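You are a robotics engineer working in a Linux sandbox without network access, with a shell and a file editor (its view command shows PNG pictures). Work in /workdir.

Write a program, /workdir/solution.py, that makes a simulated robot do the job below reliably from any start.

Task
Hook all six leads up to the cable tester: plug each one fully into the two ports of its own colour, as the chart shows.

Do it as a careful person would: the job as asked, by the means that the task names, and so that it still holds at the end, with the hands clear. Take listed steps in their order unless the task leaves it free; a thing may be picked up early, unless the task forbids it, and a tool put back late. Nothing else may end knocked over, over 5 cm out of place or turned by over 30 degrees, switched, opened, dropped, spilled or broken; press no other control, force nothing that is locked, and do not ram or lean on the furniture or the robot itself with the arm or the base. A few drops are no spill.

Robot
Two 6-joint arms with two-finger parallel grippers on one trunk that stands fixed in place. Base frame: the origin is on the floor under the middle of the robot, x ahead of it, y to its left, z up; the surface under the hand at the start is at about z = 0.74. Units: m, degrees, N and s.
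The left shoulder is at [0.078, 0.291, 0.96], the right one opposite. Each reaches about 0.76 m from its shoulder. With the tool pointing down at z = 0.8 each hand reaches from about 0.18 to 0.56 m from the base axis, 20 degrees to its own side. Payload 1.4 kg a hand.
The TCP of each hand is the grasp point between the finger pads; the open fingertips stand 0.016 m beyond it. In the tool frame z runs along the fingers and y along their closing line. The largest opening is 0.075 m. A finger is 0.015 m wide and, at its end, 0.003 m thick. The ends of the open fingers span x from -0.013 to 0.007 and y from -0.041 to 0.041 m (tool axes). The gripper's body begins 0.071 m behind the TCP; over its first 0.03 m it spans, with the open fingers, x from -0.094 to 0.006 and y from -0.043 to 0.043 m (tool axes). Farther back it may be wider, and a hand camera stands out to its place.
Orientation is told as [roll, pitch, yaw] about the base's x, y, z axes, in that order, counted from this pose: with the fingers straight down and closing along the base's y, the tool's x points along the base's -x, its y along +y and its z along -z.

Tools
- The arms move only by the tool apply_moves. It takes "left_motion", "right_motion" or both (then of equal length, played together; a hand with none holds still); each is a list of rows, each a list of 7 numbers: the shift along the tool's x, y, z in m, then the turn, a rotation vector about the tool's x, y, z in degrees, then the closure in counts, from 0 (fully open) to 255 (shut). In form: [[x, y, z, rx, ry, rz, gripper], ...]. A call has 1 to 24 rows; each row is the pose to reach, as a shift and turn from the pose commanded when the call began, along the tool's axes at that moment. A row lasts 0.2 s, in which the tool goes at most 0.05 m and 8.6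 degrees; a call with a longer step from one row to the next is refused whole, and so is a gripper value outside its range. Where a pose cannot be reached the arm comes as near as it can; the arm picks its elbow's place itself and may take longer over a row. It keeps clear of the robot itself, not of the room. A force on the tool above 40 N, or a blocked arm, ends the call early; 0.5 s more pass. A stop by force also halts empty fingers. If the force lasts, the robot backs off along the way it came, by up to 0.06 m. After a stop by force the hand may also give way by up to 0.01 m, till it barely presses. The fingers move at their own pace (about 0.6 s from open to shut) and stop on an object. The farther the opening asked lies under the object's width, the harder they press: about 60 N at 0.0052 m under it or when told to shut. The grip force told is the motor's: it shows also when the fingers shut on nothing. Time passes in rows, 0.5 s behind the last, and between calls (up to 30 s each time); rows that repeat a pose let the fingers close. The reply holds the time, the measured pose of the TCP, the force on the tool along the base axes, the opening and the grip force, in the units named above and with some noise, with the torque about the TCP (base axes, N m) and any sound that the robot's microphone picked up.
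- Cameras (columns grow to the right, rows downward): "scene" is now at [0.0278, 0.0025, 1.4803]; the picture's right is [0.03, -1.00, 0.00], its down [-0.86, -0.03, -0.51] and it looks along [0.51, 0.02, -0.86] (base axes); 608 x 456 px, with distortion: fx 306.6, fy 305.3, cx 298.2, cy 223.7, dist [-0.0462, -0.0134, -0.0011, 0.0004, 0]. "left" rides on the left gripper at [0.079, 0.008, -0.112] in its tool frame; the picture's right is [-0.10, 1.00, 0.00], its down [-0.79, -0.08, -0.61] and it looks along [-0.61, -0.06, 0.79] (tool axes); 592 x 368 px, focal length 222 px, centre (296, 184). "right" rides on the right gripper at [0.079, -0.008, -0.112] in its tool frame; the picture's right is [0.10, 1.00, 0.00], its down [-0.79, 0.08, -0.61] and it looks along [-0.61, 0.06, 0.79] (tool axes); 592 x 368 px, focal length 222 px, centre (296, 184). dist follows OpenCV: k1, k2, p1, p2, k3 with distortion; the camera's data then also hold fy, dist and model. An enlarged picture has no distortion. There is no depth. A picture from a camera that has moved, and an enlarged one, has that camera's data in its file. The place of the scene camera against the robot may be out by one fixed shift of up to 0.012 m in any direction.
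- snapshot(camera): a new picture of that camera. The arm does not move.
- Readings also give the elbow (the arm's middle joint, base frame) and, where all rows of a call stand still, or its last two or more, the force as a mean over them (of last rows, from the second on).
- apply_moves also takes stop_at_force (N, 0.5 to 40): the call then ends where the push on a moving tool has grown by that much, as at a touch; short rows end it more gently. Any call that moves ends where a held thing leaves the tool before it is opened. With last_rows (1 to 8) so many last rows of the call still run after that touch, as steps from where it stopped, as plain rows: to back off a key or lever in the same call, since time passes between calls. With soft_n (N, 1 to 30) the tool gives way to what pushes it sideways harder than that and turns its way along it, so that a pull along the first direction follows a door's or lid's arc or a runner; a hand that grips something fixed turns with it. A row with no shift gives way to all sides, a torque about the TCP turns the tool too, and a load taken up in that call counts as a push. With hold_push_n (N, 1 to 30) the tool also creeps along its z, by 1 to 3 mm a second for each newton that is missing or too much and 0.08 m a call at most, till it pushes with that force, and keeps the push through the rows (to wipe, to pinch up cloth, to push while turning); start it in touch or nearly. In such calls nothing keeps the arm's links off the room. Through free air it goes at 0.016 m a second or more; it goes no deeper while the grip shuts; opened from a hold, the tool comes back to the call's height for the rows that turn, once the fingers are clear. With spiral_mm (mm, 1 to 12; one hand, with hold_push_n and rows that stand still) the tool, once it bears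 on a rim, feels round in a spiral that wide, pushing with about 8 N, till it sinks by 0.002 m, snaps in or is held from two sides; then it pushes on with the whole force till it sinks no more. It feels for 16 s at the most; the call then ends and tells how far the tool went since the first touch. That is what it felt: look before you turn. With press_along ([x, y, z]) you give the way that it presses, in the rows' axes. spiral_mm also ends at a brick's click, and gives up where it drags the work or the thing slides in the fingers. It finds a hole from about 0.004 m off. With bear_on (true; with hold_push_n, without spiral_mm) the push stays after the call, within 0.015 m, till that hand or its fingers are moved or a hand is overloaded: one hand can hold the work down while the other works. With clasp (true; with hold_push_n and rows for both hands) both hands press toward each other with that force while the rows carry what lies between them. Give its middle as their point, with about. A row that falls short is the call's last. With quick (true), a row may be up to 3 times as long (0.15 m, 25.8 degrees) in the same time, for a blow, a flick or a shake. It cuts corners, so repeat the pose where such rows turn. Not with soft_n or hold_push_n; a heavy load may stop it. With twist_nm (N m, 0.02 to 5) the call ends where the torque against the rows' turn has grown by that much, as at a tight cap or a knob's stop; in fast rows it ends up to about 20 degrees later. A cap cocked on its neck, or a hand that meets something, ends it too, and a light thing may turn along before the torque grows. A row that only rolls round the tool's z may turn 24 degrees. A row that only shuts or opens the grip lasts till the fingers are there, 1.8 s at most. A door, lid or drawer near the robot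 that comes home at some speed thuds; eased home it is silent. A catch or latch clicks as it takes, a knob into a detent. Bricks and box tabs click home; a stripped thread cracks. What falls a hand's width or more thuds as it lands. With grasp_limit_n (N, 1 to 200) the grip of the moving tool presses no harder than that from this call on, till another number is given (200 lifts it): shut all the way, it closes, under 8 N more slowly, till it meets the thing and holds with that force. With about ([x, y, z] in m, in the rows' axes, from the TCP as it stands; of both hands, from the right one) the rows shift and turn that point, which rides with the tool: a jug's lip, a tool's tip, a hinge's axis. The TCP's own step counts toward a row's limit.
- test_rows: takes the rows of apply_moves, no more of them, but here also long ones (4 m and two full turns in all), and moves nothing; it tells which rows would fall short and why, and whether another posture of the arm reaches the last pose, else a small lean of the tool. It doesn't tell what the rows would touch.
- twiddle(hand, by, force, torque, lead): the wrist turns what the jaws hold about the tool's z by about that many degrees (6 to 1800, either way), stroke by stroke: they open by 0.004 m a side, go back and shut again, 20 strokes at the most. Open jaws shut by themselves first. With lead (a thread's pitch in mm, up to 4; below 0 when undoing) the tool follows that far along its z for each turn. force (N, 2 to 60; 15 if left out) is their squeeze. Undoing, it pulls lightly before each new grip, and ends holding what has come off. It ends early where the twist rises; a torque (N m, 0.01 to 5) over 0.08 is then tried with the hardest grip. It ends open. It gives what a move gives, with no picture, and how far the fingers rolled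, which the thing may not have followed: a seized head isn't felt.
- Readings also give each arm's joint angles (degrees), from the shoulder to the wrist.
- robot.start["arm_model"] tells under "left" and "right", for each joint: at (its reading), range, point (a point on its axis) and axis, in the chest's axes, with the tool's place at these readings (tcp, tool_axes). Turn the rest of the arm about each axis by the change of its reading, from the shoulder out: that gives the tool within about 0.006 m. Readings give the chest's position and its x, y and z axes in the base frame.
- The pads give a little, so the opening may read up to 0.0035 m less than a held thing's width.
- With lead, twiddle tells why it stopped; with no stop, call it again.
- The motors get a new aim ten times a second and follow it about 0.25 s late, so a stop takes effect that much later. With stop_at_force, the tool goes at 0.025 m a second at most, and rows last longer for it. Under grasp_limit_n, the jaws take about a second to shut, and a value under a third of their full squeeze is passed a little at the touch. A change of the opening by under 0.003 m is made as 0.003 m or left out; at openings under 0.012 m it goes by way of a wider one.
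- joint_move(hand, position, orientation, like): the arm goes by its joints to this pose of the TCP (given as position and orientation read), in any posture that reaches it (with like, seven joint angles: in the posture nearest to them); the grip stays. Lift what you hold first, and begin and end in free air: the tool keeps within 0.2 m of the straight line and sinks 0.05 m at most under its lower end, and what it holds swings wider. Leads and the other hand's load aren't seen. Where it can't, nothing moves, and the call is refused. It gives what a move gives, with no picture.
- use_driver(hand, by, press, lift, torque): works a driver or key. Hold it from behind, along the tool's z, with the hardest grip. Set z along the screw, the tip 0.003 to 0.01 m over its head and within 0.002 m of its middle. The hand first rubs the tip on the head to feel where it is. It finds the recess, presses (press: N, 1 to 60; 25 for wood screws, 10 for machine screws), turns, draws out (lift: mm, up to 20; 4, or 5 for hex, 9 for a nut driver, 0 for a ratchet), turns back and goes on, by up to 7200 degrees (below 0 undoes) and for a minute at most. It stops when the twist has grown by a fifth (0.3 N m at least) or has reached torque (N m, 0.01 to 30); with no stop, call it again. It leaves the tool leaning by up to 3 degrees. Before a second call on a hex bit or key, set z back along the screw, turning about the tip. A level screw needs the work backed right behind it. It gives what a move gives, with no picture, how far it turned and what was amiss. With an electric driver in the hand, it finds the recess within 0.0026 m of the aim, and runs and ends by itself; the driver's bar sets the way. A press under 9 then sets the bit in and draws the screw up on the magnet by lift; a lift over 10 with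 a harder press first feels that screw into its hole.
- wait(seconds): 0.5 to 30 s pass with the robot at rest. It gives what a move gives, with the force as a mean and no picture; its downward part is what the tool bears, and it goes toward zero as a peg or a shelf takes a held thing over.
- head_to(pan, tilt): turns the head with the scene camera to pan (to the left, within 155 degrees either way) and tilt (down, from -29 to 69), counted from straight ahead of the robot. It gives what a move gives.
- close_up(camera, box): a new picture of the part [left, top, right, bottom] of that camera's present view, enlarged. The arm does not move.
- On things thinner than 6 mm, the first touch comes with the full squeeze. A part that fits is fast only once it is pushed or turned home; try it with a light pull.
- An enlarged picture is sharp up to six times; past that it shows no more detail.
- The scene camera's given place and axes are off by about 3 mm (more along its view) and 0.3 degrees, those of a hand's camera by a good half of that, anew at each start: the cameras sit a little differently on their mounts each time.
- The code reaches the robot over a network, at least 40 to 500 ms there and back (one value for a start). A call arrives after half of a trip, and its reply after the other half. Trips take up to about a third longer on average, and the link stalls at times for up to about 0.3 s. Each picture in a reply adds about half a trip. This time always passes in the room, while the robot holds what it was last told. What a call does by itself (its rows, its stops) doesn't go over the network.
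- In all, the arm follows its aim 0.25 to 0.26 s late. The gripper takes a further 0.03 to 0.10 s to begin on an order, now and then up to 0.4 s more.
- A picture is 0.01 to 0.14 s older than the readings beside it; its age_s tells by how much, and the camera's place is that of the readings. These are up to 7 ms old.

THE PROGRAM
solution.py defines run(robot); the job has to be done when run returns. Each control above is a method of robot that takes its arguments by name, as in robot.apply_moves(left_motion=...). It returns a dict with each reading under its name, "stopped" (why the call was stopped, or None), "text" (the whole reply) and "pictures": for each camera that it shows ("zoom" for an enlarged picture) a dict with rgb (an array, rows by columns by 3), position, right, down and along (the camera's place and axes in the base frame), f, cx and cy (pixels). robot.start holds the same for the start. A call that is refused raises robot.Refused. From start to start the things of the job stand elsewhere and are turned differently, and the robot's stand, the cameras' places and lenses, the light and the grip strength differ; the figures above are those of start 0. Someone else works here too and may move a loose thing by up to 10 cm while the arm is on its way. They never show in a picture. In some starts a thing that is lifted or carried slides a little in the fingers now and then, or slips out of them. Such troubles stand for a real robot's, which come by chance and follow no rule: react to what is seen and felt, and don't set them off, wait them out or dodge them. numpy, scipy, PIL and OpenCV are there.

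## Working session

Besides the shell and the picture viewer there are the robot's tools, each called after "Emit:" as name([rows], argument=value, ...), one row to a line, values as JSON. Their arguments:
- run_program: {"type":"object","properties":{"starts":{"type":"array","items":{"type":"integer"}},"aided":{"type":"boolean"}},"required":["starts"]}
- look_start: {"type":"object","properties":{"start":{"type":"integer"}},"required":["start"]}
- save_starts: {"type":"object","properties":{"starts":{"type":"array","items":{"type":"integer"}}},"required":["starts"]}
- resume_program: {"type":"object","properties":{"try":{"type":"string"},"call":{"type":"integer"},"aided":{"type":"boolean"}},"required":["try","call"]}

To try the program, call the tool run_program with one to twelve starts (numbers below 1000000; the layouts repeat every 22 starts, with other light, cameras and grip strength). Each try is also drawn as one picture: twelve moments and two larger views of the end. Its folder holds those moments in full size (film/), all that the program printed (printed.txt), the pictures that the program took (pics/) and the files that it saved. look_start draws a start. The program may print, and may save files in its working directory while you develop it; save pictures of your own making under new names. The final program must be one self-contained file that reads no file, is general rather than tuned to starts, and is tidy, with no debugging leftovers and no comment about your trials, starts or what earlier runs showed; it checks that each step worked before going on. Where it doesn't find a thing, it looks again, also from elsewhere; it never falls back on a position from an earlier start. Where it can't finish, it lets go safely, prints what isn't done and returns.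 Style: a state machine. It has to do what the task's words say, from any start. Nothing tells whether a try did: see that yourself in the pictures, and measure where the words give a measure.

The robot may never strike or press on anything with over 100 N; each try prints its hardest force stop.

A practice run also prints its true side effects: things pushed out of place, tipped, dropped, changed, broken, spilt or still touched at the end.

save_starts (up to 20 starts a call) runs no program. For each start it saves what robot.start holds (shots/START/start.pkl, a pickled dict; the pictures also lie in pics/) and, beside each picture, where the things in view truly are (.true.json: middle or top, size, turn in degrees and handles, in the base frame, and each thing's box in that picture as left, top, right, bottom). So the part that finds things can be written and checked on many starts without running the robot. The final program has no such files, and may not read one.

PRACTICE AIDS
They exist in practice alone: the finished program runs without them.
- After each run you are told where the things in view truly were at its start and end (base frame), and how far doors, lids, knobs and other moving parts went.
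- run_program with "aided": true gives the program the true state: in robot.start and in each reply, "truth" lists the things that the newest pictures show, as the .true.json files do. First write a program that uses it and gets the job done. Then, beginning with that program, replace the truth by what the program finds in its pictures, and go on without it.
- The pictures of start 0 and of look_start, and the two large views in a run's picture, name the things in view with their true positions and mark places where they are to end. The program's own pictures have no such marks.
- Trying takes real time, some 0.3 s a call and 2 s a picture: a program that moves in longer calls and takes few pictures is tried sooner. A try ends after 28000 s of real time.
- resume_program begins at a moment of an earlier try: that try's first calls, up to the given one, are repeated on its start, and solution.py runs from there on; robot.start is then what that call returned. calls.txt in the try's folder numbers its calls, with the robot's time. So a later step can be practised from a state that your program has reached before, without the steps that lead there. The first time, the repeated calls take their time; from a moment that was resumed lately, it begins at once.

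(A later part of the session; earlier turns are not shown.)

```bash
cd /workdir && cat src/30_panel.py src/40_plug.py
```

```text
# --------------------------------------------------------------------------
# Pictures, and the camera's pose from the pattern round the ports
# --------------------------------------------------------------------------

class View:
    """A picture, its lens and the camera's pose as the robot reads it."""

    def __init__(self, picture):
        self.rgb = np.asarray(picture["rgb"], np.float32)
        self.size = np.array(self.rgb.shape[1::-1])
        self.focal = np.array([picture["f"], picture.get("fy", picture["f"])])
        self.centre = np.array([picture["cx"], picture["cy"]]) - 0.5
        self.dist = picture.get("dist")
        axes = np.array([picture[name] for name in ("right", "down", "along")]).T
        self.read = pose(picture["position"], Rotation.from_matrix(axes).as_matrix())

    def project(self, points):
        """Pixels of points given in the camera's frame."""
        xy = points[..., :2] / np.maximum(points[..., 2:], 0.005)
        if self.dist is not None:
            k1, k2, p1, p2, k3 = self.dist
            x, y = xy[..., 0], xy[..., 1]
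            r2 = np.minimum(x * x + y * y, 2.2)
            gain = 1 + r2 * (k1 + r2 * (k2 + r2 * k3))
            xy = np.stack([x * gain + 2 * p1 * x * y + p2 * (r2 + 2 * x * x),
                           y * gain + p1 * (r2 + 2 * y * y) + 2 * p2 * x * y], -1)
        return xy * self.focal + self.centre

    def project_each(self, to_cameras, points):
        """Pixels of the same points under each of many poses."""
        return self.project(apply_each(to_cameras, points))

    def holds(self, pixels, margin=0):
        return np.all((pixels >= margin) & (pixels <= self.size - 1 - margin), axis=-1)

    def box_around(self, pixel, zoom):
        """The part of this view that a close-up of the given power would show."""
        half = self.size / zoom / 2
        middle = np.clip(pixel, half, self.size - half)
        return [int(round(x)) for x in np.r_[middle - half, middle + half]]


def sample(image, pixels):
    flat = np.clip(pixels, -9, 4000).astype(np.float32).reshape(-1, 2)
    grid = np.pad(flat, ((0, 1024 - len(flat) % 1024), (0, 0))).reshape(-1, 1024, 2)
    out = cv2.remap(image, grid, None, cv2.INTER_LINEAR, borderMode=cv2.BORDER_REPLICATE)
    return out.reshape((-1,) + image.shape[2:])[:len(flat)].reshape(pixels.shape[:-1] + image.shape[2:])


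def ramp(value, low, high):
    return np.clip((value - low) / (high - low), 0, 1)


def log_colour(rgb):
    return np.log(np.asarray(rgb, np.float32) + 12)


def hue_likeness(rgb, colour):
    """How much pixels look red, blue, green or yellow, from 0 to 1."""
    r, g, b = rgb[..., 0], rgb[..., 1], rgb[..., 2]
    level = np.maximum(np.maximum(r, g), b) + 12
    if colour == "red":
        return ramp((r - np.maximum(g, b)) / level, 0.22, 0.44)
    if colour == "blue":
        return ramp((b - np.maximum(r, g)) / level, 0.09, 0.25)
    if colour == "green":
        return ramp((g - np.maximum(r, b)) / level, 0.09, 0.25)
    return ramp((np.minimum(r, g) - b) / level, 0.27, 0.43)


def edge_centres(windows):
    """Where the colour changes in profiles sampled each half pixel, from their middles."""
    light = (windows / 255) ** 2.2
    change = light[:, -3:].mean(1) - light[:, :3].mean(1)
    slope = np.maximum(np.einsum("nmc,nc->nm", np.diff(light, axis=1), change), 0) ** 2 + 1e-18
    places = (np.arange(slope.shape[1]) - (slope.shape[1] - 1) / 2) / 2
    return slope @ places / slope.sum(1)


class Edges:
    """Model points with the places where their edges were found in a view."""

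    def __init__(self, view, points, found, normals, weights):
        self.view, self.points, self.found, self.normals, self.weights = view, points, found, normals, weights

    def misses(self, to_camera):
        return ((self.view.project(apply(to_camera, self.points)) - self.found) * self.normals).sum(1)


def fit_edges(views, find, to_camera, start, prior, doubt, reaches):
    """Robust pose fit. Returns the pose, its information matrix and the points that agree."""
    current = start
    for reach in reaches:
        edges = [find(view, to_camera(current), reach) for view in views]
        trust = np.concatenate([e.weights for e in edges])

        def misses(frame):
            return np.concatenate([e.misses(to_camera(frame)) for e in edges])

        for step in range(4):
            miss = misses(current)
            slope = np.stack([(misses(nudged(current, d)) - miss) / 1e-5 for d in np.eye(6) * 1e-5], 1)
            weight = trust / (1 + (miss / max(0.45, reach * 0.6 ** (step + 1))) ** 2) ** 2 / 0.5 ** 2
            information = slope.T @ (slope * weight[:, None])
            pull = offset(current, prior) / doubt ** 2 - slope.T @ (weight * miss)
            current = nudged(current, np.linalg.solve(information + np.diag(doubt ** -2.0), pull))
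    return current, information, np.vstack([e.points for e in edges])[np.abs(misses(current)) < 0.9]


class Outline:
    """Points on known edges, each with its direction and the colour step across it."""

    def __init__(self, segments):
        rows = [(a + (b - a) * (i + 1) / (count + 1), unit(b - a), log_colour(PAINT[outer]) - log_colour(PAINT[inner]))
                for a, b, inner, outer, count in segments for i in range(count)]
        self.points, self.ways, self.steps = (np.array(column) for column in zip(*rows))

    def seen(self, view, to_camera):
        """The points' pixels, and the outward normals of the edges there."""
        pixels = view.project(apply(to_camera, self.points))
        way = unit(view.project(apply(to_camera, self.points + self.ways * MM)) - pixels)
        return pixels, np.c_[way[:, 1], -way[:, 0]]

    def find(self, view, to_camera, reach):
        pixels, normals = self.seen(view, to_camera)
        along = np.arange(-reach - 3, reach + 3.01, 0.5)
        profile = sample(view.rgb, pixels[:, None] + along[None, :, None] * normals[:, None])
        logs, end = log_colour(profile), len(along) - 6
        step = sum(logs[:, 6 + k:end + k] - logs[:, 6 - k:end - k] for k in (2, 3, 4, 5)) / 4
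        size = np.linalg.norm(self.steps, axis=1)[:, None]
        like = np.einsum("nmc,nc->nm", step, self.steps) / size
        unlike = np.sqrt(np.maximum((step ** 2).sum(-1) - like ** 2, 0))
        score = (np.minimum(like, 2.6 * size - like) - unlike) / size
        in_view = view.holds(pixels, 5) & (apply(to_camera, self.points)[:, 2] > 0.03)
        keep = np.flatnonzero((score.max(1) > 0.3) & in_view)
        best = score.argmax(1)[keep]
        place = along[best + 6] + edge_centres(profile[keep[:, None], best[:, None] + np.arange(13)])
        return Edges(view, self.points[keep], pixels[keep] + place[:, None] * normals[keep], normals[keep],
                     np.minimum(size[keep, 0] / 0.8, 1) ** 2)


def port_outline():
    segments = []
    for (colour, _), port in PORTS.items():
        for half, low, high, *look in ((19, -19, 25, colour, "grey", 7), (12, -11, 11.3, "plate", colour, 4)):
            corners = port + np.array([[0, -half, low], [0, half, low], [0, half, high], [0, -half, high]]) * MM
            segments += [(a, b, *look) for a, b in zip(corners, np.roll(corners, -1, axis=0))]
    return Outline(segments)


PORT_OUTLINE = port_outline()
ON_PAINT = np.array([[0, y, z] for y, z in ((-15, -15), (15, -15), (-15.5, 0), (15.5, 0),
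                                            (-13, 18), (0, 18), (13, 18))]) * MM
OFF_PAINT = np.array([[0, y, z] for y, z in ((-24, 3), (24, 3), (0, -25), (0, 31), (-7, 6), (7, 6))]) * MM


def best_panel_pose(view, to_cameras):
    """Index of the world-to-camera pose that lays the coloured squares best on the picture."""
    soft = cv2.GaussianBlur(view.rgb, (0, 0), 0.8)
    score = 0
    for colour in ("red", "blue", "yellow", "green"):
        likeness = cv2.GaussianBlur(hue_likeness(soft, colour), (0, 0), 1.0)
        ports = np.array([PORTS[colour, box] for box in BOXES])[:, None]
        for points, weight in ((ON_PAINT, 1.0), (OFF_PAINT, -0.7)):
            pixels = view.project_each(to_cameras, (ports + points).reshape(-1, 3))
            score = score + weight * (sample(likeness, pixels) * view.holds(pixels)).sum(1)
    return int(np.argmax(score))


def pose_grid(shifts, turns):
    """All poses made of the listed shifts and turns (degrees) along and about x, y and z."""
    grid = np.stack(np.meshgrid(*shifts, *turns, indexing="ij"), -1).reshape(-1, 6).astype(float)
    poses = np.tile(np.eye(4), (len(grid), 1, 1))
    poses[:, :3, :3] = Rotation.from_rotvec(grid[:, 3:], degrees=True).as_matrix()
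    poses[:, :3, 3] = grid[:, :3]
    return poses


def span(reach, step):
    return np.arange(-round(reach / step), round(reach / step) + 1) * step


def search_camera(view, camera):
    """A rough pose of a hand camera whose given pose may be many degrees out."""
    to_camera = inv(camera)
    for grid in (pose_grid([0, 0, 0], [span(10, 0.8), span(10, 0.8), span(9, 3)]),
                 pose_grid([span(0.024, 0.006), 0, span(0.021, 0.007)], [span(1, 0.5), span(6, 0.6), span(2, 1)])):
        choices = grid @ to_camera
        to_camera = choices[best_panel_pose(view, choices)]
    return inv(to_camera)


# --------------------------------------------------------------------------
# A plug's pose from its outline in a hand camera's picture
# --------------------------------------------------------------------------

def inside(polygon, pixels, margin):
    hull = cv2.convexHull(polygon.astype(np.float32))
    return np.array([cv2.pointPolygonTest(hull, (float(x), float(y)), True) > -margin for x, y in pixels])


class Silhouette:
    """The outline of a plug's body."""

    def __init__(self, colour):
        self.colour, self.kind = colour, PLUGS[colour]

    def rim(self, view, to_camera):
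        """Model points spread evenly along the outline, their pixels and outward normals."""
        pixels = view.project(apply(to_camera, self.kind.body))
        hull = cv2.convexHull(pixels.astype(np.float32), returnPoints=False)[:, 0]
        hull = np.r_[hull, hull[0]]
        sides = np.diff(pixels[hull], axis=0)
        run = np.r_[0, np.cumsum(np.linalg.norm(sides, axis=1))]
        places = (np.arange(96) + 0.5) / 96 * run[-1]
        points = np.stack([np.interp(places, run, column) for column in self.kind.body[hull].T], 1)
        way = unit(sides[np.searchsorted(run, places) - 1])
        pixels = view.project(apply(to_camera, points))
        tail = np.vstack([self.kind.sleeve, self.kind.sleeve - [0.015, 0, 0]])
        free = ~inside(view.project(apply(to_camera, tail)), pixels, 2)
        return points[free], pixels[free], np.c_[way[:, 1], -way[:, 0]][free]

    def contrast(self, inner, outer):
        """How much two colours look like the plug and something else next to it, from 0 to 1."""
        if self.colour not in ("black", "white"):
            return np.maximum(hue_likeness(inner, self.colour) - hue_likeness(outer, self.colour), 0)
        inner, outer = log_colour(inner), log_colour(outer)
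        step = (outer - inner).max(-1) if self.colour == "black" else (inner - outer).max(-1)
        return ramp(step, 0.05, 0.45) * (1 - ramp(np.ptp(inner, axis=-1), 0.25, 0.4))

    def find(self, view, to_camera, reach):
        points, pixels, normals = self.rim(view, to_camera)
        along = np.arange(-reach - 3, reach + 3.01, 0.5)
        profile = sample(view.rgb, pixels[:, None] + along[None, :, None] * normals[:, None])
        end = len(along) - 6
        inner, outer = (sum(profile[:, 6 + k:end + k] for k in side * np.array([2, 3, 4, 5])) / 4 for side in (-1, 1))
        sharp = np.linalg.norm(log_colour(inner) - log_colour(outer), axis=-1)
        score = self.contrast(inner, outer)
        keep = np.flatnonzero((score.max(1) > 0.3) & view.holds(pixels, 4))
        best = (score * sharp).argmax(1)[keep]
        place = along[best + 6] + edge_centres(profile[keep[:, None], best[:, None] + np.arange(13)])
        return Edges(view, points[keep], pixels[keep] + place[:, None] * normals[keep], normals[keep],
                     score.max(1)[keep])

    def search(self, view, to_camera, guess, grid):
        """The best of the poses made by shifting and turning the guess about the plug's middle, and its score."""
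        points, _, normals = self.rim(view, to_camera @ guess)
        choices = guess @ pose(self.kind.middle) @ grid @ pose(-self.kind.middle)
        pixels = view.project_each(to_camera @ choices, points)
        lengths = np.linalg.norm(pixels - np.roll(pixels, 1, axis=1), axis=2)
        lengths = np.minimum(lengths / np.median(lengths), 1.5)
        across = normals * 0.9 * MM * view.focal[0] / (to_camera @ guess)[2, 3]
        scores = (self.contrast(sample(view.rgb, pixels - across), sample(view.rgb, pixels + across)) * lengths).mean(1)
        best = np.argmax(scores - 6 * np.linalg.norm(grid[:, :3, 3], axis=1))
        return choices[best], scores[best]

    def fit(self, view, to_camera, guess, grid, doubt):
        """The plug's pose, and the share of its outline that the picture bears out."""
        start, _ = self.search(view, to_camera, guess, grid)
        plug, _, agreeing = fit_edges([view], self.find, lambda p: to_camera @ p, start, guess, doubt, (8, 5, 3, 2))
        tag(mount=inv(to_camera), guess=guess, fit=plug, colour=self.colour)
        return plug, len(agreeing) / len(self.rim(view, to_camera @ plug)[0])
```

```bash
cd /workdir && cat src/50_arm.py src/55_table.py
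```

```text
# --------------------------------------------------------------------------
# The arms. A hand's pose is that of its "pinch": the lowest corner of the
# fingertips, with x ahead and z up while the tool leans as it does for plugging.
# --------------------------------------------------------------------------

JOINTS = [0, 1, 3, 4, 5, 6]
FINGERS_DOWN = np.diag([-1.0, 1.0, -1.0])
LEAN = 40.0
PINCH = pose([0.007, 0.0, 0.016], (euler(pitch=-LEAN) @ FINGERS_DOWN).T)
FULL_OPENING = 0.075
DEAD_BAND = np.radians([0.21, 0.33, 0.1, 0.7, 0.55, 0.6])   # command to joint
BACKLASH = np.radians([0.15, 0, 0, 0, 0, 0])                # reading to joint
STIFFNESS = np.array([350, 350, 350, 12, 12, 12])           # N m per radian
LEAST_BEND = np.radians(27)                                 # of the elbow, for work
STAND = np.array([[-0.3, -0.55, 0.0], [0.2, 0.55, 0.865]])  # the robot's own, with a margin
SLACK_LIMIT = np.radians([1.2, 1.5, 1.5, 4, 4, 4])
FINGER = np.array([[-34, 17.5, 39.7], [-18.3, 7.7, 21.3], [-1.9, 2.9, 1.8], [0, 1.5, 0],
                   [1, -0.1, 1.2], [7.3, -0.2, 8.6], [8.9, 0.3, 39]]) * MM


def finger_outline(opening):
    """The two fingers' edges as the hand's camera sees them."""
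    chain = FINGER + [0, opening / 2, 0]
    return Outline([(a, b, "finger", "table", int(np.linalg.norm(b - a) / (1.5 * MM)) - 2)
                    for side in (chain, chain[::-1] * [1, -1, 1]) for a, b in zip(side[1:], side)])


class Link:
    """The robot, with its newest readings and the sounds that it has heard."""

    def __init__(self, robot):
        self.robot = robot
        self.readings = robot.start
        self.sounds = ""

    def call(self, control, **arguments):
        reply = getattr(self.robot, control)(**arguments)
        if "left_position" in reply:
            self.readings = reply
        self.sounds += str(reply.get("heard") or "")
        return reply

    def snapshot(self, camera):
        return View(self.call("snapshot", camera=camera)["pictures"][camera])

    def close_up(self, camera, box):
        return View(self.call("close_up", camera=camera, box=box)["pictures"]["zoom"])


class Chain:
    """An arm's kinematics: joint angles in radians to the pinch in the base frame."""

    def __init__(self, start, side):
        model = start["arm_model"][side]
        chest = pose(start["chest position"], Rotation.from_matrix(np.array(start["chest axes"]).T).as_matrix())
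        self.home = np.radians(model["at"])[JOINTS]
        self.limits = np.radians(model["range"])[JOINTS]
        self.limits[2, 0] = max(self.limits[2, 0], np.radians(16))
        self.points = apply(chest, np.array(model["point"])[JOINTS])
        self.axes = unit(np.array(model["axis"])[JOINTS] @ chest[:3, :3].T)
        tool = pose(model["tcp"], Rotation.from_matrix(np.array(model["tool_axes"]).T).as_matrix())
        self.end = chest @ tool @ PINCH

    def motion(self, joints):
        """The pinch's pose, and its motion along its own axes per turn of each joint."""
        frame, points, axes = np.eye(4), [], []
        for point, axis, turn in zip(self.points, self.axes, joints - self.home):
            points.append(apply(frame, point))
            axes.append(frame[:3, :3] @ axis)
            rotation = rot(axis * turn)
            frame = frame @ pose(point - rotation @ point, rotation)
        frame = frame @ self.end
        swing = np.cross(axes, frame[:3, 3] - np.array(points))
        return frame, np.hstack([swing @ frame[:3, :3], axes @ frame[:3, :3]]).T

    def forward(self, joints):
        return self.motion(joints)[0]

    def facing(self, point):
        """A bent posture turned toward a point, for a search of joint angles to start from."""
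        way = point - self.points[0]
        return np.r_[np.arctan2(way[1], way[0]) * self.axes[0, 2], np.radians([30, 80, 40, 90, 0])]

    def solve(self, target, seed):
        """Joint angles for a pose of the pinch, and whether they reach it."""
        joints, scale = np.array(seed), np.array([1, 1, 1, 0.2, 0.2, 0.2])
        for _ in range(25):
            frame, slope = self.motion(joints)
            miss, slope = offset(frame, target) * scale, slope * scale[:, None]
            if np.linalg.norm(miss) < 2e-5:
                break
            step = np.linalg.solve(slope.T @ slope + 1e-4 * np.eye(6), slope.T @ miss)
            joints = np.clip(joints + step * min(1, 0.3 / (np.abs(step).max() + 1e-12)), *self.limits.T)
        return joints, np.linalg.norm(miss) < 0.5 * MM


class Arm:
    """An arm that learns from its camera how its true pose differs from its readings."""

    def __init__(self, link, side):
        start = link.robot.start
        self.link, self.side = link, side
        self.outward = 1 if side == "left" else -1
        self.chain = Chain(start, side)
        self.lens = View(start["pictures"][side])
        self.read_mount = inv(self.chain.end) @ self.lens.read
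        self.mount = self.read_mount.copy()
        self.base = np.eye(4)
        self.errors = np.zeros(12)
        self.doubt = np.diag(np.r_[spread(7, 0.7), np.radians([2.5] * 6)] ** 2)
        self.play = np.zeros(6)
        self.joints = self.chain.home.copy()
        self.command = self.chain.home.copy()
        self.opening = FULL_OPENING

    # -- Where the hand is

    def reading(self, name):
        return self.link.readings[f"{self.side}_{name}"]

    def note_readings(self):
        """Returns the joint angles as read; the joints themselves trail them by their backlash."""
        tool = pose(self.reading("position"), euler(*self.reading("orientation")) @ FINGERS_DOWN)
        read = self.chain.solve(tool @ PINCH, np.radians(self.reading("joint angles"))[JOINTS])[0]
        self.joints = np.clip(self.joints, read - BACKLASH, read + BACKLASH)
        return read

    def note_view(self, view):
        read = self.chain.solve(view.read @ inv(self.read_mount), self.joints)[0]
        self.joints = np.clip(self.joints, read - BACKLASH, read + BACKLASH)
        return view

    def modelled(self, joints, errors):
        return nudged(self.base, errors[:6]) @ self.chain.forward(joints + errors[6:])

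    @property
    def pinch(self):
        return nudged(self.modelled(self.joints, self.errors), self.play)

    @property
    def camera(self):
        return self.pinch @ self.mount

    def joints_for(self, target, seed=None):
        """The readings at which the pinch truly has this pose, and whether there are any."""
        goal = inv(nudged(self.base, self.errors[:6])) @ target @ inv(nudged(np.eye(4), self.play))
        joints, reached = self.chain.solve(goal, self.joints if seed is None else seed)
        return joints - self.errors[6:], reached

    def reaches(self, target):
        """Whether the hand can work in this pose, with a bent elbow and clear of the robot's stand."""
        joints, reached = self.joints_for(target, self.chain.facing(apply(inv(self.base), target[:3, 3])))
        pinch = self.chain.forward(joints)
        camera = (pinch @ self.mount)[:3, 3]
        return (reached and joints[2] > LEAST_BEND and pinch[0, 3] > STAND[1, 0] + 0.04
                and not np.all((STAND[0] < camera) & (camera < STAND[1])))

    def learn(self, seen, information):
        """Kalman update of the base and joint errors from a pose that the camera measured."""
        expected = self.modelled(self.joints, self.errors)
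        slope = np.stack([offset(expected, self.modelled(self.joints, self.errors + d)) / 1e-5
                          for d in np.eye(12) * 1e-5], 1)
        slack = np.diag(spread(1.2, 0.2) ** 2)
        noise = np.linalg.inv(information + np.diag(spread(50, 20) ** -2.0)) + slack
        self.doubt += np.diag(np.r_[spread(0.1, 0.01), np.radians([0.02] * 6)] ** 2)
        gain = self.doubt @ slope.T @ np.linalg.inv(slope @ self.doubt @ slope.T + noise)
        self.errors += gain @ offset(expected, seen)
        self.doubt -= gain @ slope @ self.doubt
        self.play = slack @ np.linalg.solve(noise, offset(self.modelled(self.joints, self.errors), seen))

    def look(self, learn=True):
        """The pinch's pose by the ports in a new picture, or None if it shows too little of them."""
        view, prior = self.note_view(self.link.snapshot(self.side)), self.pinch
        unsure = self.doubt[11, 11] > np.radians(2) ** 2
        doubt = spread(15, 5) if unsure else spread(5, 1.5)
        for search in ((True,) if unsure else (False, True)):
            start = search_camera(view, self.camera) @ inv(self.mount) if search else prior
            seen, information, agreeing = fit_edges([view], PORT_OUTLINE.find, lambda p: inv(p @ self.mount),
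                                                    start, prior, doubt, (7, 4, 2))
            if len(agreeing) >= (150 if search else 70) and np.all(np.abs(offset(prior, seen)) < 3 * doubt):
                tag(prior=prior, seen=seen, n=len(agreeing), mount=self.mount)
                if search or np.abs(offset(prior, seen)[:3]).max() > 4 * MM: log("  look", search, len(agreeing), show(offset(prior, seen)))
                if learn:
                    self.learn(seen, information)
                return self.pinch if learn else seen
        log("  look failed", len(agreeing), show(prior))
        return None

    def zoom(self, point, power):
        """A close-up round a point given in the pinch's frame."""
        box = self.lens.box_around(self.lens.project(apply(inv(self.mount), point)), power)
        return self.note_view(self.link.close_up(self.side, box))

    def find_mount(self):
        """Finds the camera's true place on the hand from the outline of the open fingers."""
        outline = finger_outline(self.reading("gripper_width"))
        pixels, normals = outline.seen(self.lens, inv(self.read_mount))
        view = self.link.close_up(self.side, self.lens.box_around(pixels.mean(0), 2.2))
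        choices = pose_grid([span(0.008, 0.001), span(0.008, 0.001), span(0.008, 0.002)], [0, 0, 0]) @ inv(self.read_mount)
        pixels, light = view.project_each(choices, outline.points), log_colour(view.rgb.mean(2))
        contrast = sample(light, pixels + 3 * normals) - sample(light, pixels - 3 * normals)
        start = inv(choices[np.argmax(np.clip(contrast, 0, 0.6).sum(1))])
        mount, _, agreeing = fit_edges([view], outline.find, inv, start, self.read_mount, spread(4, 0.1), (4, 2))
        log("mount", self.side, show(offset(self.read_mount, mount)), len(agreeing), len(outline.points))
        if len(agreeing) < 0.6 * len(outline.points):
            return False
        self.mount = mount
        return True

    # -- Moving

    def play_rows(self, commands):
        """Commands these joint angles in steps that the robot accepts. False if it fell short."""
        path, last = [], self.command
        for command in commands:
            step = offset(self.chain.forward(last), self.chain.forward(command))
            count = int(max(np.linalg.norm(step[:3]) / 0.04, np.degrees(np.linalg.norm(step[3:])) / 8.0)) + 1
            path += list(np.linspace(last, command, count + 1)[1:])
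            last = command
        closure = float(255 * np.clip(1 - self.opening / FULL_OPENING, 0, 1))
        for first in range(0, len(path), 24):
            part = path[first:first + 24]
            origin, *tools = (self.chain.forward(command) @ inv(PINCH) for command in [self.command] + part)
            steps = [offset(origin, tool) for tool in tools]
            rows = [[*map(float, step[:3]), *map(float, np.degrees(step[3:])), closure] for step in steps]
            reply = self.link.call("apply_moves", **{f"{self.side}_motion": rows})
            stopped = reply["stopped"] or "out of reach" in reply["text"]
            for command in part:
                self.joints = np.clip(self.joints, command - DEAD_BAND, command + DEAD_BAND)
            read = self.note_readings()
            self.command = read if stopped else part[-1]
            if stopped:
                return False
        return True

    def follow(self, targets, loads=None):
        """Goes through true poses, one to a row, each with a force and torque to exert there."""
        commands, last = [], self.joints
        lead = np.clip(self.command - self.joints, -DEAD_BAND, DEAD_BAND)
        for target, load in zip(targets, np.zeros((len(targets), 6)) if loads is None else loads):
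            goal = self.joints_for(target, last)[0]
            lead = np.clip(lead + 6 * (goal - last), -DEAD_BAND, DEAD_BAND)
            commands.append(goal + lead + self.chain.motion(goal)[1].T @ load / STIFFNESS)
            last = goal
        return self.play_rows(commands)

    def move(self, *targets, pace=0.03):
        """Moves the pinch in straight lines through true poses and lets it settle."""
        path, last = [], self.pinch
        for target in targets:
            step = offset(last, target)
            count = int(max(np.linalg.norm(step[:3]), 0.25 * np.linalg.norm(step[3:])) / pace) + 1
            path += [nudged(last, step * (i + 1) / count) for i in range(count)]
            last = target
        return self.follow(path + path[-1:])

    def grip(self, opening):
        self.opening = opening
        self.play_rows([self.command])

    def take_up_slack(self):
        """In free air the joints are near the robot's command, so a kept one that is far off is stale."""
        if np.any(np.abs(self.command - self.joints) > SLACK_LIMIT):
            log("  SLACK", np.degrees(self.command - self.joints))
            self.command = self.joints.copy()

    def swing_to(self, aim):
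        """Goes by the joints to a pose of the base frame."""
        tool, joints = aim @ inv(PINCH), self.chain.solve(aim, self.chain.facing(aim[:3, 3]))[0]
        stopped = self.link.call("joint_move", hand=self.side, position=tool[:3, 3].tolist(),
                                 orientation=angles(tool[:3, :3] @ FINGERS_DOWN).tolist(),
                                 like=np.insert(np.degrees(joints), 2, 0.0).tolist())["stopped"]
        read = self.note_readings()
        self.command = read if stopped else joints
        return not stopped

    def park(self):
        return self.swing_to(pose([0.25, 0.5 * self.outward, 1.0], euler(pitch=LEAN)))


# --------------------------------------------------------------------------
# The table from above: where the cables and the loose plugs lie
# --------------------------------------------------------------------------

CELL = 1.25 * MM
MAP_CORNER = np.array([0.1, 0.58])
MAP_CELLS = (384, 928)
MAP_HEIGHT = 6.5 * MM
STRIDE = 5 * MM


def map_points(cells):
    """World x and y of map cells given as column and row."""
    return MAP_CORNER - np.asarray(cells)[..., ::-1] * CELL


def map_cells(points):
    return (MAP_CORNER - np.asarray(points)[..., :2])[..., ::-1] / CELL


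def along_line(points, stride):
    """Points at even strides along a polyline."""
    run = np.r_[0, np.cumsum(np.linalg.norm(np.diff(points, axis=0), axis=1))]
    return np.stack([np.interp(np.arange(0, run[-1] + stride, stride), run, column) for column in points.T], 1)


def patch(xs, ys):
    """The points of a level grid."""
    return np.stack(np.meshgrid(xs, ys, [0.0], indexing="ij"), -1).reshape(-1, 3)


def against_table(rgb, known):
    """Log colours less those of the bare table near by, which takes out light and cast."""
    logs = log_colour(rgb)
    soft = cv2.GaussianBlur(logs, (0, 0), 1.2)
    rough = cv2.morphologyEx(soft, cv2.MORPH_GRADIENT, np.ones((11, 11))).max(2)
    odd = soft - np.median(soft[known], axis=0)
    bare = known & (rough < 0.16) & (np.ptp(odd, axis=2) < 0.1) & (np.abs(odd).max(2) < 0.5)
    sums = cv2.resize(np.dstack([logs, np.ones_like(rough)]) * (bare[..., None] + np.float32(1e-4)), None,
                      fx=0.25, fy=0.25, interpolation=cv2.INTER_AREA)
    sums = cv2.GaussianBlur(sums, (0, 0), 4) + 0.2 * cv2.GaussianBlur(sums, (0, 0), 14)
    return logs - cv2.resize(sums[..., :3] / sums[..., 3:], rough.shape[::-1])


def without_specks(layer, cells):
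    """What is left of a layer when all that is narrower than so many cells is taken out."""
    return cv2.morphologyEx(layer, cv2.MORPH_OPEN, np.ones((cells | 1, cells | 1)))


class TableMap:
    """For each lead's colour, how much each spot of the table looks like it."""

    def __init__(self, views, to_camera, base):
        self.camera = inv(to_camera)[:3, 3]
        cells = np.stack(np.meshgrid(np.arange(MAP_CELLS[1]), np.arange(MAP_CELLS[0])), -1)
        points = apply(to_camera, np.dstack([map_points(cells), np.full(MAP_CELLS, MAP_HEIGHT)]))
        table = np.ones(MAP_CELLS, np.float32)
        for block in [box_block(box) for box in BOXES] + [BEHIND_BOXES]:
            self.blank(table, corners(block + np.array([[-3], [3]]) * MM))
        self.blank(table, apply(base, patch(*STAND.T[:2]) + TABLE_HEIGHT * UP))
        relative, depth = np.zeros(MAP_CELLS + (3,), np.float32), np.zeros(MAP_CELLS)
        for view in views:
            pixels = view.project(points)
            margin = np.minimum(pixels, view.size - 1 - pixels).min(2) * table
            better = margin > depth
            if better.any():
                relative[better] = against_table(sample(view.rgb, pixels), margin > 0)[better]
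                depth[better] = margin[better]
        relative = cv2.GaussianBlur(relative, (0, 0), 0.6)
        rgb = np.exp(relative + log_colour(PAINT["table"])) - 12
        self.rgb = rgb  # DEV
        self.likeness = {colour: hue_likeness(rgb, colour) for colour in ("red", "blue", "yellow", "green")}
        plain = 1 - ramp(sum(self.likeness.values()), 0, 0.5)
        red, blue = relative[..., 0], relative[..., 2]
        self.likeness["white"] = plain * np.minimum(ramp(blue, 0.02, 0.14), ramp(blue - red, 0.03, 0.09))
        glossy = np.minimum(ramp(-red, 0.2, 0.4), ramp(blue - red, 0.08, 0.15))
        self.likeness["black"] = plain * np.maximum(ramp(-relative.max(2), 0.5, 0.8), without_specks(glossy, 5))
        for likeness in self.likeness.values():
            likeness -= without_specks(likeness, 32)

    def along_sight(self, points, height):
        """The points moved along the camera's rays to another height."""
        rays = points - self.camera
        return self.camera + rays * ((height - self.camera[2]) / rays[..., 2])[..., None]

    def blank(self, layer, points):
        """Clears the part of a map layer that a convex thing with these corners hides."""
        cells = map_cells(self.along_sight(points, MAP_HEIGHT)).round().astype(np.int32)
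        cv2.fillConvexPoly(layer, cv2.convexHull(cells), 0)

    def cover(self, colours, points):
        """How much each point is covered by a lead of one of these colours."""
        return sample(np.max([self.likeness[colour] for colour in colours], axis=0), map_cells(points))

    def as_seen(self, kind, middles):
        """The frames of plugs with these middles, stretched as the slanting view stretches them."""
        ray = middles[0, :3, 3] - self.camera
        slant = np.abs(ray @ middles[:, :3, :2] / ray[2])
        wider = np.hypot(1, slant[:, 1]) if kind.is_round else 1 + 0.8 * slant[:, 1] * kind.height / kind.width
        frames = middles.copy()
        frames[:, :3, :2] *= np.c_[1 + 0.7 * slant[:, 0] * kind.height / kind.length, wider][:, None]
        return frames @ pose(-kind.middle)

    def match(self, likeness, hiding, kind, middles):
        """How well a plug lying at each of these poses explains the map; 1 at best."""
        frames = self.as_seen(kind, middles)

        def look(xs, ys, layer=likeness):
            return sample(layer, map_cells(apply_each(frames, patch(xs, ys)))).reshape(-1, len(xs), len(ys))

        along, behind = np.linspace(1.5 * MM - kind.length, -1.5 * MM, 9), -kind.length - np.arange(4, 17, 3) * MM
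        across, flanks = np.array([-1, 0, 1]) * (kind.width / 2 - MM), np.array([-1, 1]) * (kind.width / 2 + 2 * MM)
        body = np.minimum(look(along, across) + 0.6 * look(along, across, hiding), 1)
        return (0.5 * body.min(2).mean(1) + 0.3 * body.mean((1, 2)) + 0.2 * look(behind, [0]).mean((1, 2))
                - 0.4 * look(along, flanks).mean((1, 2)) - 0.3 * look([2 * MM, 5 * MM, 9 * MM], across).mean((1, 2))
                - 0.15 * look(behind[:2], 0.85 * flanks).mean((1, 2)))

    def hiding(self, colour):
        """Where other leads may hide this one."""
        return np.max([self.likeness[other] for other in COLOURS if other != colour], axis=0)

    def plugs(self, colour, seated_in):
        """The loose plugs of this colour, each as its pose and its cable, the clearest first."""
        kind, likeness, hiding, found = PLUGS[colour], self.likeness[colour].copy(), self.hiding(colour), []
        for box in seated_in:
            self.blank(likeness, corners(plug_block(colour, box)))
        for _ in range(6):
            _, thickest, _, cell = cv2.minMaxLoc(cv2.GaussianBlur(likeness, (0, 0), 5 * MM / CELL))
            if thickest < 0.4:
                break
            middle = pose([*map_points(cell), kind.height / 2])
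            for grid in (pose_grid([span(0.015, 0.003), span(0.015, 0.003), 0], [0, 0, span(90, 10)]),
                         pose_grid([span(0.007, 0.001), span(0.002, 0.0005), 0],
                                   [0, 0, np.r_[span(9, 1.5), 180 + span(9, 1.5)]])):
                scores = self.match(likeness, hiding, kind, middle @ grid)
                middle = middle @ grid[np.argmax(scores)]
            body = patch(span(0.5, 0.1) * kind.length, span(0.4, 0.2) * kind.width)
            if scores.max() > 0.4 and sample(likeness, map_cells(apply(middle, body))).mean() > 0.45:
                plug = middle @ pose(-kind.middle)
                cable = self.trace(colour, apply(plug, kind.tail), heading(plug) + 180)
                found.append((scores.max() + 0.3 * ramp(len(cable) * STRIDE, 0.02, 0.1), plug, cable))
            self.blank(likeness, apply(middle, body * [1.3, 1.8, 1]))
        self.__dict__.setdefault("scores", {})[colour] = sorted((round(float(f[0]), 2) for f in found), reverse=True)  # DEV
        return [entry[1:] for entry in sorted(found, key=lambda entry: -entry[0]) if entry[0] > 0.7]

    def trace(self, colour, start, bearing):
        """Follows a cable from a point, also beneath other cables. Gives points STRIDE apart."""
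        own = cv2.GaussianBlur(self.likeness[colour], (0, 0), 1.0)
        hiding = cv2.dilate(self.hiding(colour), np.ones((3, 3)))
        worth = np.maximum(np.minimum(4 * own - 1, 0.6 + 0.4 * own), 1.05 * hiding - 1)
        turns = np.radians(span(24, 4))
        paths, ways, scores = np.array([[start[:2]]]), np.radians([bearing]), np.zeros(1)
        best, best_score = paths[0], -np.inf
        for _ in range(int(CABLE_LENGTH / STRIDE)):
            ways = (ways[:, None] + turns).ravel()
            points = np.repeat(paths[:, -1], len(turns), axis=0) + STRIDE * np.c_[np.cos(ways), np.sin(ways)]
            scores = (scores[:, None] - 4 * turns ** 2).ravel() + sample(worth, map_cells(points))
            order = np.argsort(-scores)
            distinct = np.unique(np.c_[points / (1.5 * MM), ways / 0.14][order].round(), axis=0, return_index=True)[1]
            keep = order[np.sort(distinct)[:50]]
            paths = np.concatenate([paths[keep // len(turns)], points[keep, None]], axis=1)
            ways, scores = ways[keep], scores[keep]
            if scores[0] > best_score:
                best, best_score = paths[0], scores[0]
            elif scores[0] < best_score - 5:
                break
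        return best

    def crossings(self, colour, cable, others):
        """The points of a traced cable at which a lead of one of the other colours lies on it."""
        points = along_line(cable, CELL)
        if len(points) < 3 or not others:
            return np.zeros((0, 2))
        normals = unit(np.gradient(points, axis=0)[:, ::-1] * [1, -1])
        hidden = self.cover([colour], points[:, None] + span(2.5 * MM, CELL)[:, None] * normals[:, None]).max(1) < 0.3
        return points[hidden & (self.cover(others, points) > 0.7)]
```

```bash
cd /workdir && cat src/60_head.py src/70_plan.py
```

```text
class Head:
    """The scene camera, tied to the world frame by the ports that it sees."""

    def __init__(self, link):
        self.link = link
        self.view = self.fronts = self.base = None

    def find_tester(self, pan, tilt):
        self.link.call("head_to", pan=pan, tilt=tilt)
        view = self.link.snapshot("scene")
        guess = pose([0.55, 0.0, TABLE_HEIGHT])
        for grid in (pose_grid([span(0.2, 0.01), span(0.36, 0.012), 0], [0, 0, span(12, 4)]),
                     pose_grid([span(0.024, 0.003), span(0.015, 0.003), 0], [0, 0, span(5, 0.5)])):
            guess = (guess @ grid)[best_panel_pose(view, inv(view.read) @ guess @ grid)]
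        to_camera = inv(view.read) @ guess
        zooms = [self.link.close_up("scene", view.box_around(view.project(apply(to_camera, [0, y, 0.045])), 4.2))
                 for y in BOXES.values()]
        tester, _, agreeing = fit_edges(zooms, PORT_OUTLINE.find, lambda p: inv(view.read) @ p, guess, guess,
                                        spread(15, [0.4, 0.3, 3]), (12, 7, 4, 2))
        log("tester", show(tester), len(agreeing))
        tag(base=inv(tester))
        if min((agreeing[:, 1] > 0).sum(), (agreeing[:, 1] < 0).sum()) < 120:
            return False
        self.view, self.fronts, self.base = view, dict(zip(BOXES, zooms)), inv(tester)
        return True

    def survey(self, wide=False):
        """Maps the table before the ports from close-ups, or if wide all of it that the map holds."""
        to_camera = inv(self.base @ self.view.read)
        spots = patch([-0.06, -0.26], [-0.42, -0.14, 0.14, 0.42]) if wide else patch([-0.15], [-0.3, 0, 0.3])
        views = [self.link.close_up("scene", self.view.box_around(pixel, self.view.size[0] / self.view.focal[0] * 1.5))
                 for pixel in self.view.project(apply(to_camera, spots))]
        tag(to_camera=to_camera, views=len(views), base=self.base)
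        return TableMap(views, to_camera, self.base)

    def plug_gaps(self):
        """For each port with a plug in it, how far the plug stands off, by the newest look at the tester."""
        to_camera, gaps = inv(self.base @ self.view.read), {}
        for (colour, box), port in PORTS.items():
            grid = pose_grid([np.arange(-PLUGS[colour].pin, 3 * MM, 0.5 * MM), span(MM, 0.5 * MM), 0], [0, 0, span(3, 1.5)])
            plug, score = Silhouette(colour).search(self.fronts[box], to_camera, pose(port), grid)
            log("   gap", colour, box, -plug[0, 3] / MM, score)
            if score > 0.3:
                gaps[colour, box] = -plug[0, 3]
        return gaps


# --------------------------------------------------------------------------
# Choosing the next move
# --------------------------------------------------------------------------

GRASP_BACK, GRASP_HEIGHT = 19 * MM, 1.5 * MM    # the pinch behind a body's front and over the table
GRASP_ROOM = 16 * MM                            # how much wider than a thing the fingers open
SLACK_SPAN = 0.33                               # how far a loose plug is laid from its mate at most
HALF_LEAD = int(CABLE_LENGTH / STRIDE / 2) + 2
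# The bow that a hooked-up lead makes, from a port: x, and y toward its other port.
BOW = np.array([[0, 0], [-46, 0], [-68, 7], [-90, 26], [-120, 62], [-150, 105], [-200, 175]]) * MM


def along_line(points, stride):
    """Points at even strides along a polyline."""
    run = np.r_[0, np.cumsum(np.linalg.norm(np.diff(points, axis=0), axis=1))]
    return np.stack([np.interp(np.arange(0, run[-1] + stride, stride), run, column) for column in points.T], 1)


def hanging(count):
    """The heights along a cable that comes out of a seated plug."""
    return np.interp(np.arange(count) * STRIDE, [0, 0.05, 0.2], [PORT_HEIGHT, 0.038, MAP_HEIGHT])


def grasp_of(plug):
    return level(apply(plug, [-GRASP_BACK, 0, 0]), GRASP_HEIGHT, heading(plug))


def hand_points(opening):
    """Points on the fingers, under the gripper's body and under the camera, in the pinch's frame."""
    finger = np.vstack([np.array([[-55, 22, 67]]) * MM, FINGER, np.array([[12, 8, 90], [0, 1.5, 0]]) * MM])
    finger = along_line(finger, 6 * MM) + [0, opening / 2, 0]
    body = patch(np.linspace(-0.055, 0.021, 6), np.linspace(-0.043, 0.043, 9))
    body[:, 2] = 0.114 + 0.85 * body[:, 0]
    camera = patch([-0.15, -0.135, -0.12], [-0.02, -0.007, 0.007, 0.02]) + [0, 0, 0.035]
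    return np.vstack([finger, finger * [1, -1, 1], body, camera])


def hindrance(grasps, opening, nose, points):
    """From 0 to 1, how nearly things with these points get between the fingers or lie over the nose."""
    local = (np.vstack([points, [9, 9, 9]]) - grasps[:, None, :3, 3]) @ grasps[:, :3, :3]
    x, aside = local[..., 0], np.maximum(np.abs(local[..., 1]) - opening / 2, 0)
    caught = 1 - ramp(np.hypot(x, 1.5 * aside), 3 * MM, 16 * MM)
    overhead = (local[..., 2] > 12 * MM) & (x > 0) & (x < nose) & (aside == 0)
    return np.maximum(caught, 0.4 * overhead).max(1)


class End:
    """A loose end of a lead: the box it belongs in, its plug's pose if seen, and its cable from there."""

    def __init__(self, colour, box, plug, cable):
        self.colour, self.box, self.plug, self.cable = colour, box, plug, cable[:HALF_LEAD]
        self.name, self.kind, self.port = (colour, box), PLUGS[colour], PORTS[colour, box]
        self.outward = np.sign(BOXES[box])
        self.opening, self.nose = self.kind.width + GRASP_ROOM, GRASP_BACK + self.kind.pin
        self.grasp = None if plug is None else grasp_of(plug)
        self.place = cable[0] if plug is None else self.grasp[:2, 3]
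        self.points = np.c_[self.cable, np.full(len(self.cable), 3 * MM)]
        if plug is not None:
            body = patch(np.linspace(-self.kind.length, 4 * MM, 8), np.array([-0.4, 0.4]) * self.kind.width)
            self.points = np.vstack([self.points, apply(plug, body)])

    @property
    def distance(self):
        return abs(self.place[1] - self.port[1])

    def room_inside(self, places):
        """How far places lie from the mate's port toward this end's own."""
        return (places[..., 1] - PORTS[self.colour, other_box(self.box)][1]) * self.outward

    def hindrance(self, grasps, points):
        return hindrance(grasps, self.opening, self.nose, points)


class Move:
    """An arm takes an end by its plug or cable and brings it to a spot, or with no spot to its port."""

    def __init__(self, end, arm, grasp, spot=None, by_cable=False):
        self.end, self.arm, self.grasp, self.spot, self.by_cable = end, arm, grasp, spot, by_cable


class Layout:
    """The loose ends and everything in their way, as one survey of the table shows them."""

    def __init__(self, table, seated):
        self.table, self.seated = table, seated
        self.ends, self.strands = {}, {}
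        self.blocks = np.array([box_block(box) for box in BOXES] + [plug_block(*name) for name in seated])
        for colour in COLOURS:
            self.read_lead(colour)
        self.strands.update({name: end.points for name, end in self.ends.items()})

    def read_lead(self, colour):
        table, tail = self.table, PLUGS[colour].tail
        filled = [box for box in BOXES if (colour, box) in self.seated]
        empty = [box for box in BOXES if box not in filled]
        plugs = [plug for _, plug in table.plugs(colour, filled)[:len(empty)]] if empty else []
        cables = [table.trace(colour, apply(plug, tail), heading(plug) + 180) for plug in plugs]
        for box in filled:
            port = PORTS[colour, box]
            cables.append(table.trace(colour, table.along_sight(port + tail, MAP_HEIGHT), 180))
            near = cables[-1][:HALF_LEAD]
            strand = table.along_sight(np.c_[near, np.full(len(near), MAP_HEIGHT)], hanging(len(near)))
            self.strands[colour, box] = np.vstack([np.linspace(port, port + tail, 9), strand])
        if len(cables) == 1 and len(cables[0]) > HALF_LEAD:
            cables.insert(len(plugs), cables[0][::-1])
            plugs.append(None)
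        if len(plugs) == 2:
            # The plug from which the cable runs anticlockwise goes to the left box, which leaves no loop.
            ring = np.vstack([cables[0][:HALF_LEAD], cables[1][:HALF_LEAD][::-1]])
            if cv2.contourArea(ring.astype(np.float32), oriented=True) < 0:
                empty.reverse()
        for box, plug, cable in zip(empty, plugs, cables):
            self.ends[colour, box] = End(colour, box, plug, cable)

    def others(self, end):
        return np.vstack([np.zeros((0, 3))] + [points for name, points in self.strands.items() if name != end.name])

    def clearance(self, pinch, opening):
        """The hand's distance from the boxes and from the seated plugs."""
        points = apply(pinch, hand_points(opening))[:, None]
        return np.linalg.norm(points - np.clip(points, self.blocks[:, 0], self.blocks[:, 1]), axis=2).min()

    def covered_by(self, end):
        """How many loose plugs would lie under this end's plug and cable once it is seated."""
        finishing = (end.colour, other_box(end.box)) in self.seated
        lines = ([PORTS[end.colour, box][:2] + BOW * [1, -np.sign(middle)] for box, middle in BOXES.items()]
                 if finishing else [np.vstack([end.port[:2] + BOW[:2], end.cable[-1]])])
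        points = np.vstack([along_line(line, STRIDE) for line in lines])
        points = np.c_[points, np.full(len(points), PORT_HEIGHT)]
        return sum(other.hindrance(other.grasp[None], points)[0] for other in self.ends.values()
                   if other.colour != end.colour and other.plug is not None)

    def burden(self, end):
        """How many unfinished leads lie on this end's cable."""
        unfinished = {colour for colour, _ in self.ends}
        return len(unfinished & set(self.table.lying_on(end.colour, end.cable)))


class Planner:
    """Picks the move that gets on with the job and least disturbs the leads that are still loose."""

    def __init__(self, layout, arms, failures):
        self.layout, self.arms, self.failures = layout, arms, failures

    def best_move(self):
        ranked = sorted(((self.cost(end), end) for end in self.layout.ends.values()), key=lambda entry: entry[0])
        log("  ranks", " ".join("%s-%s %.1f" % (e.colour[:3], e.box[0], c) for c, e in ranked))
        return next(filter(None, (self.move_for(end) for _, end in ranked)), None)

    def mate(self, end):
        return self.layout.ends.get((end.colour, other_box(end.box)))

    def must_make_way(self, end):
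        """Whether this end lies where its mate, which is nearer its port, would have to cross it."""
        mate = self.mate(end)
        return mate is not None and mate.distance < end.distance and end.room_inside(end.place) < 0.028

    def is_next(self, end):
        mate = self.mate(end)
        if mate is None or self.must_make_way(end):
            return True
        return end.distance <= mate.distance and not self.must_make_way(mate)

    def arms_for(self, *targets):
        """The arms that reach all these poses, first the one on whose side the last lies."""
        arms = [arm for arm in self.arms if all(arm.reaches(target) for target in targets)]
        return sorted(arms, key=lambda arm: -arm.outward * (targets[-1][1, 3] - arm.base[1, 3]))

    def is_free(self, end):
        if end.plug is None or self.failures[end.name] % 3 == 2:
            return False
        return (end.hindrance(end.grasp[None], self.layout.others(end))[0] < 0.8
                and self.layout.clearance(end.grasp, end.opening) > 3 * MM and bool(self.arms_for(end.grasp)))

    def plugging_arms(self, end, grasp):
        home = pose(end.port - [GRASP_BACK - 8 * MM, 0, 5 * MM])
        return self.arms_for(grasp, home)

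    def cost(self, end):
        cost = 0.7 * self.failures[end.name] + end.distance + abs(end.place[1]) + (0 if self.is_next(end) else 6)
        if not self.is_free(end):
            return cost + 2.5
        cost += 0.5 * end.hindrance(end.grasp[None], self.layout.others(end))[0]
        way = end.distance
        if self.must_make_way(end) or not self.plugging_arms(end, end.grasp):
            way = max(abs(end.place[1]) - 0.03, 0)
            cost += 0.3 + 9 * way
        else:
            cost += self.layout.covered_by(end)
        return cost + 3 * way * self.layout.burden(end)

    def move_for(self, end):
        if not self.is_free(end):
            return self.tug(end)
        arms = [] if self.must_make_way(end) else self.plugging_arms(end, end.grasp)
        return Move(end, arms[0], end.grasp) if arms else self.shift(end, self.arms_for(end.grasp), end.place)

    def shift(self, end, arms, near):
        """Lays a plug on a free spot from which one arm can take it to its port."""
        spots = pose_grid([np.arange(-0.26, -0.055, 0.015), span(0.3, 0.012), GRASP_HEIGHT],
                          [0, 0, end.outward * np.array([0, 20, 40])])
        places, mate, others = spots[:, :2, 3], self.mate(end), self.layout.others(end)
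        anchor = PORTS[end.colour, other_box(end.box)][:2] if mate is None else mate.place
        usable = ((end.room_inside(places) > 0.045) & (np.linalg.norm(places - anchor, axis=1) < SLACK_SPAN)
                  & (places[:, 0] + end.nose < -0.012))
        spots, places = spots[usable], places[usable]
        costs = 4 * np.linalg.norm(places - near, axis=1)
        for ahead, weight in ((0, 2), (0.015, 1), (-0.015, 1), (-0.04, 0.4)):
            costs += weight * hindrance(spots @ pose([ahead, 0, 0]), end.opening + 8 * MM, end.nose, others)
        for _ in range(min(40, len(spots))):
            spot = spots[np.argmin(costs)]
            if self.layout.clearance(spot, end.opening) > 6 * MM:
                able = [arm for arm in arms if arm.reaches(spot)]
                if able and self.plugging_arms(end, shifted(spot, [0, -0.03 * end.outward, 0])):
                    return Move(end, able[0], end.grasp, spot)
                costs += (np.abs(places[:, 1] - spot[1, 3]) < 0.015) * 0.7
            costs += (np.linalg.norm(places - spot[:2, 3], axis=1) < 0.02) * 9
        return None

    def tug(self, end):
        """Draws a plug that the fingers cannot get at into the open by its cable."""
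        others, choices = self.layout.others(end), []
        for index in range(2, len(end.cable) - 6, 2):
            way = end.cable[index - 2] - end.cable[index + 2]
            grasp = level(end.cable[index], 0.0, np.degrees(np.arctan2(way[1], way[0])))
            if self.layout.clearance(grasp, GRASP_ROOM) < 5 * MM:
                continue
            for turn in (-60, -30, 0, 30, 60):
                lengths = np.arange(11) * 0.01
                shifts = np.array([pose(-length * euler(yaw=heading(grasp) + turn)[:, 0]) for length in lengths])
                blocked = hindrance(shifts @ grasp, GRASP_ROOM, 0, others)
                costs = 2 * blocked[0] + np.maximum.accumulate(blocked) + index * STRIDE * (2 + abs(turn) / 10)
                if end.plug is not None:
                    costs += 1.5 * hindrance(shifts @ end.grasp, end.opening + 0.015, end.nose, others)
                costs += 3 * np.abs(lengths - 0.05)
                choices += [(cost, grasp, shift @ grasp) for cost, shift in zip(costs[3:], shifts[3:])]
        for _, grasp, spot in sorted(choices, key=lambda choice: choice[0])[:150]:
            arms = self.layout.clearance(spot, GRASP_ROOM) > 5 * MM and self.arms_for(grasp, spot)
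            if arms:
                return Move(end, arms[0], grasp, spot, by_cable=True)
        return None
```

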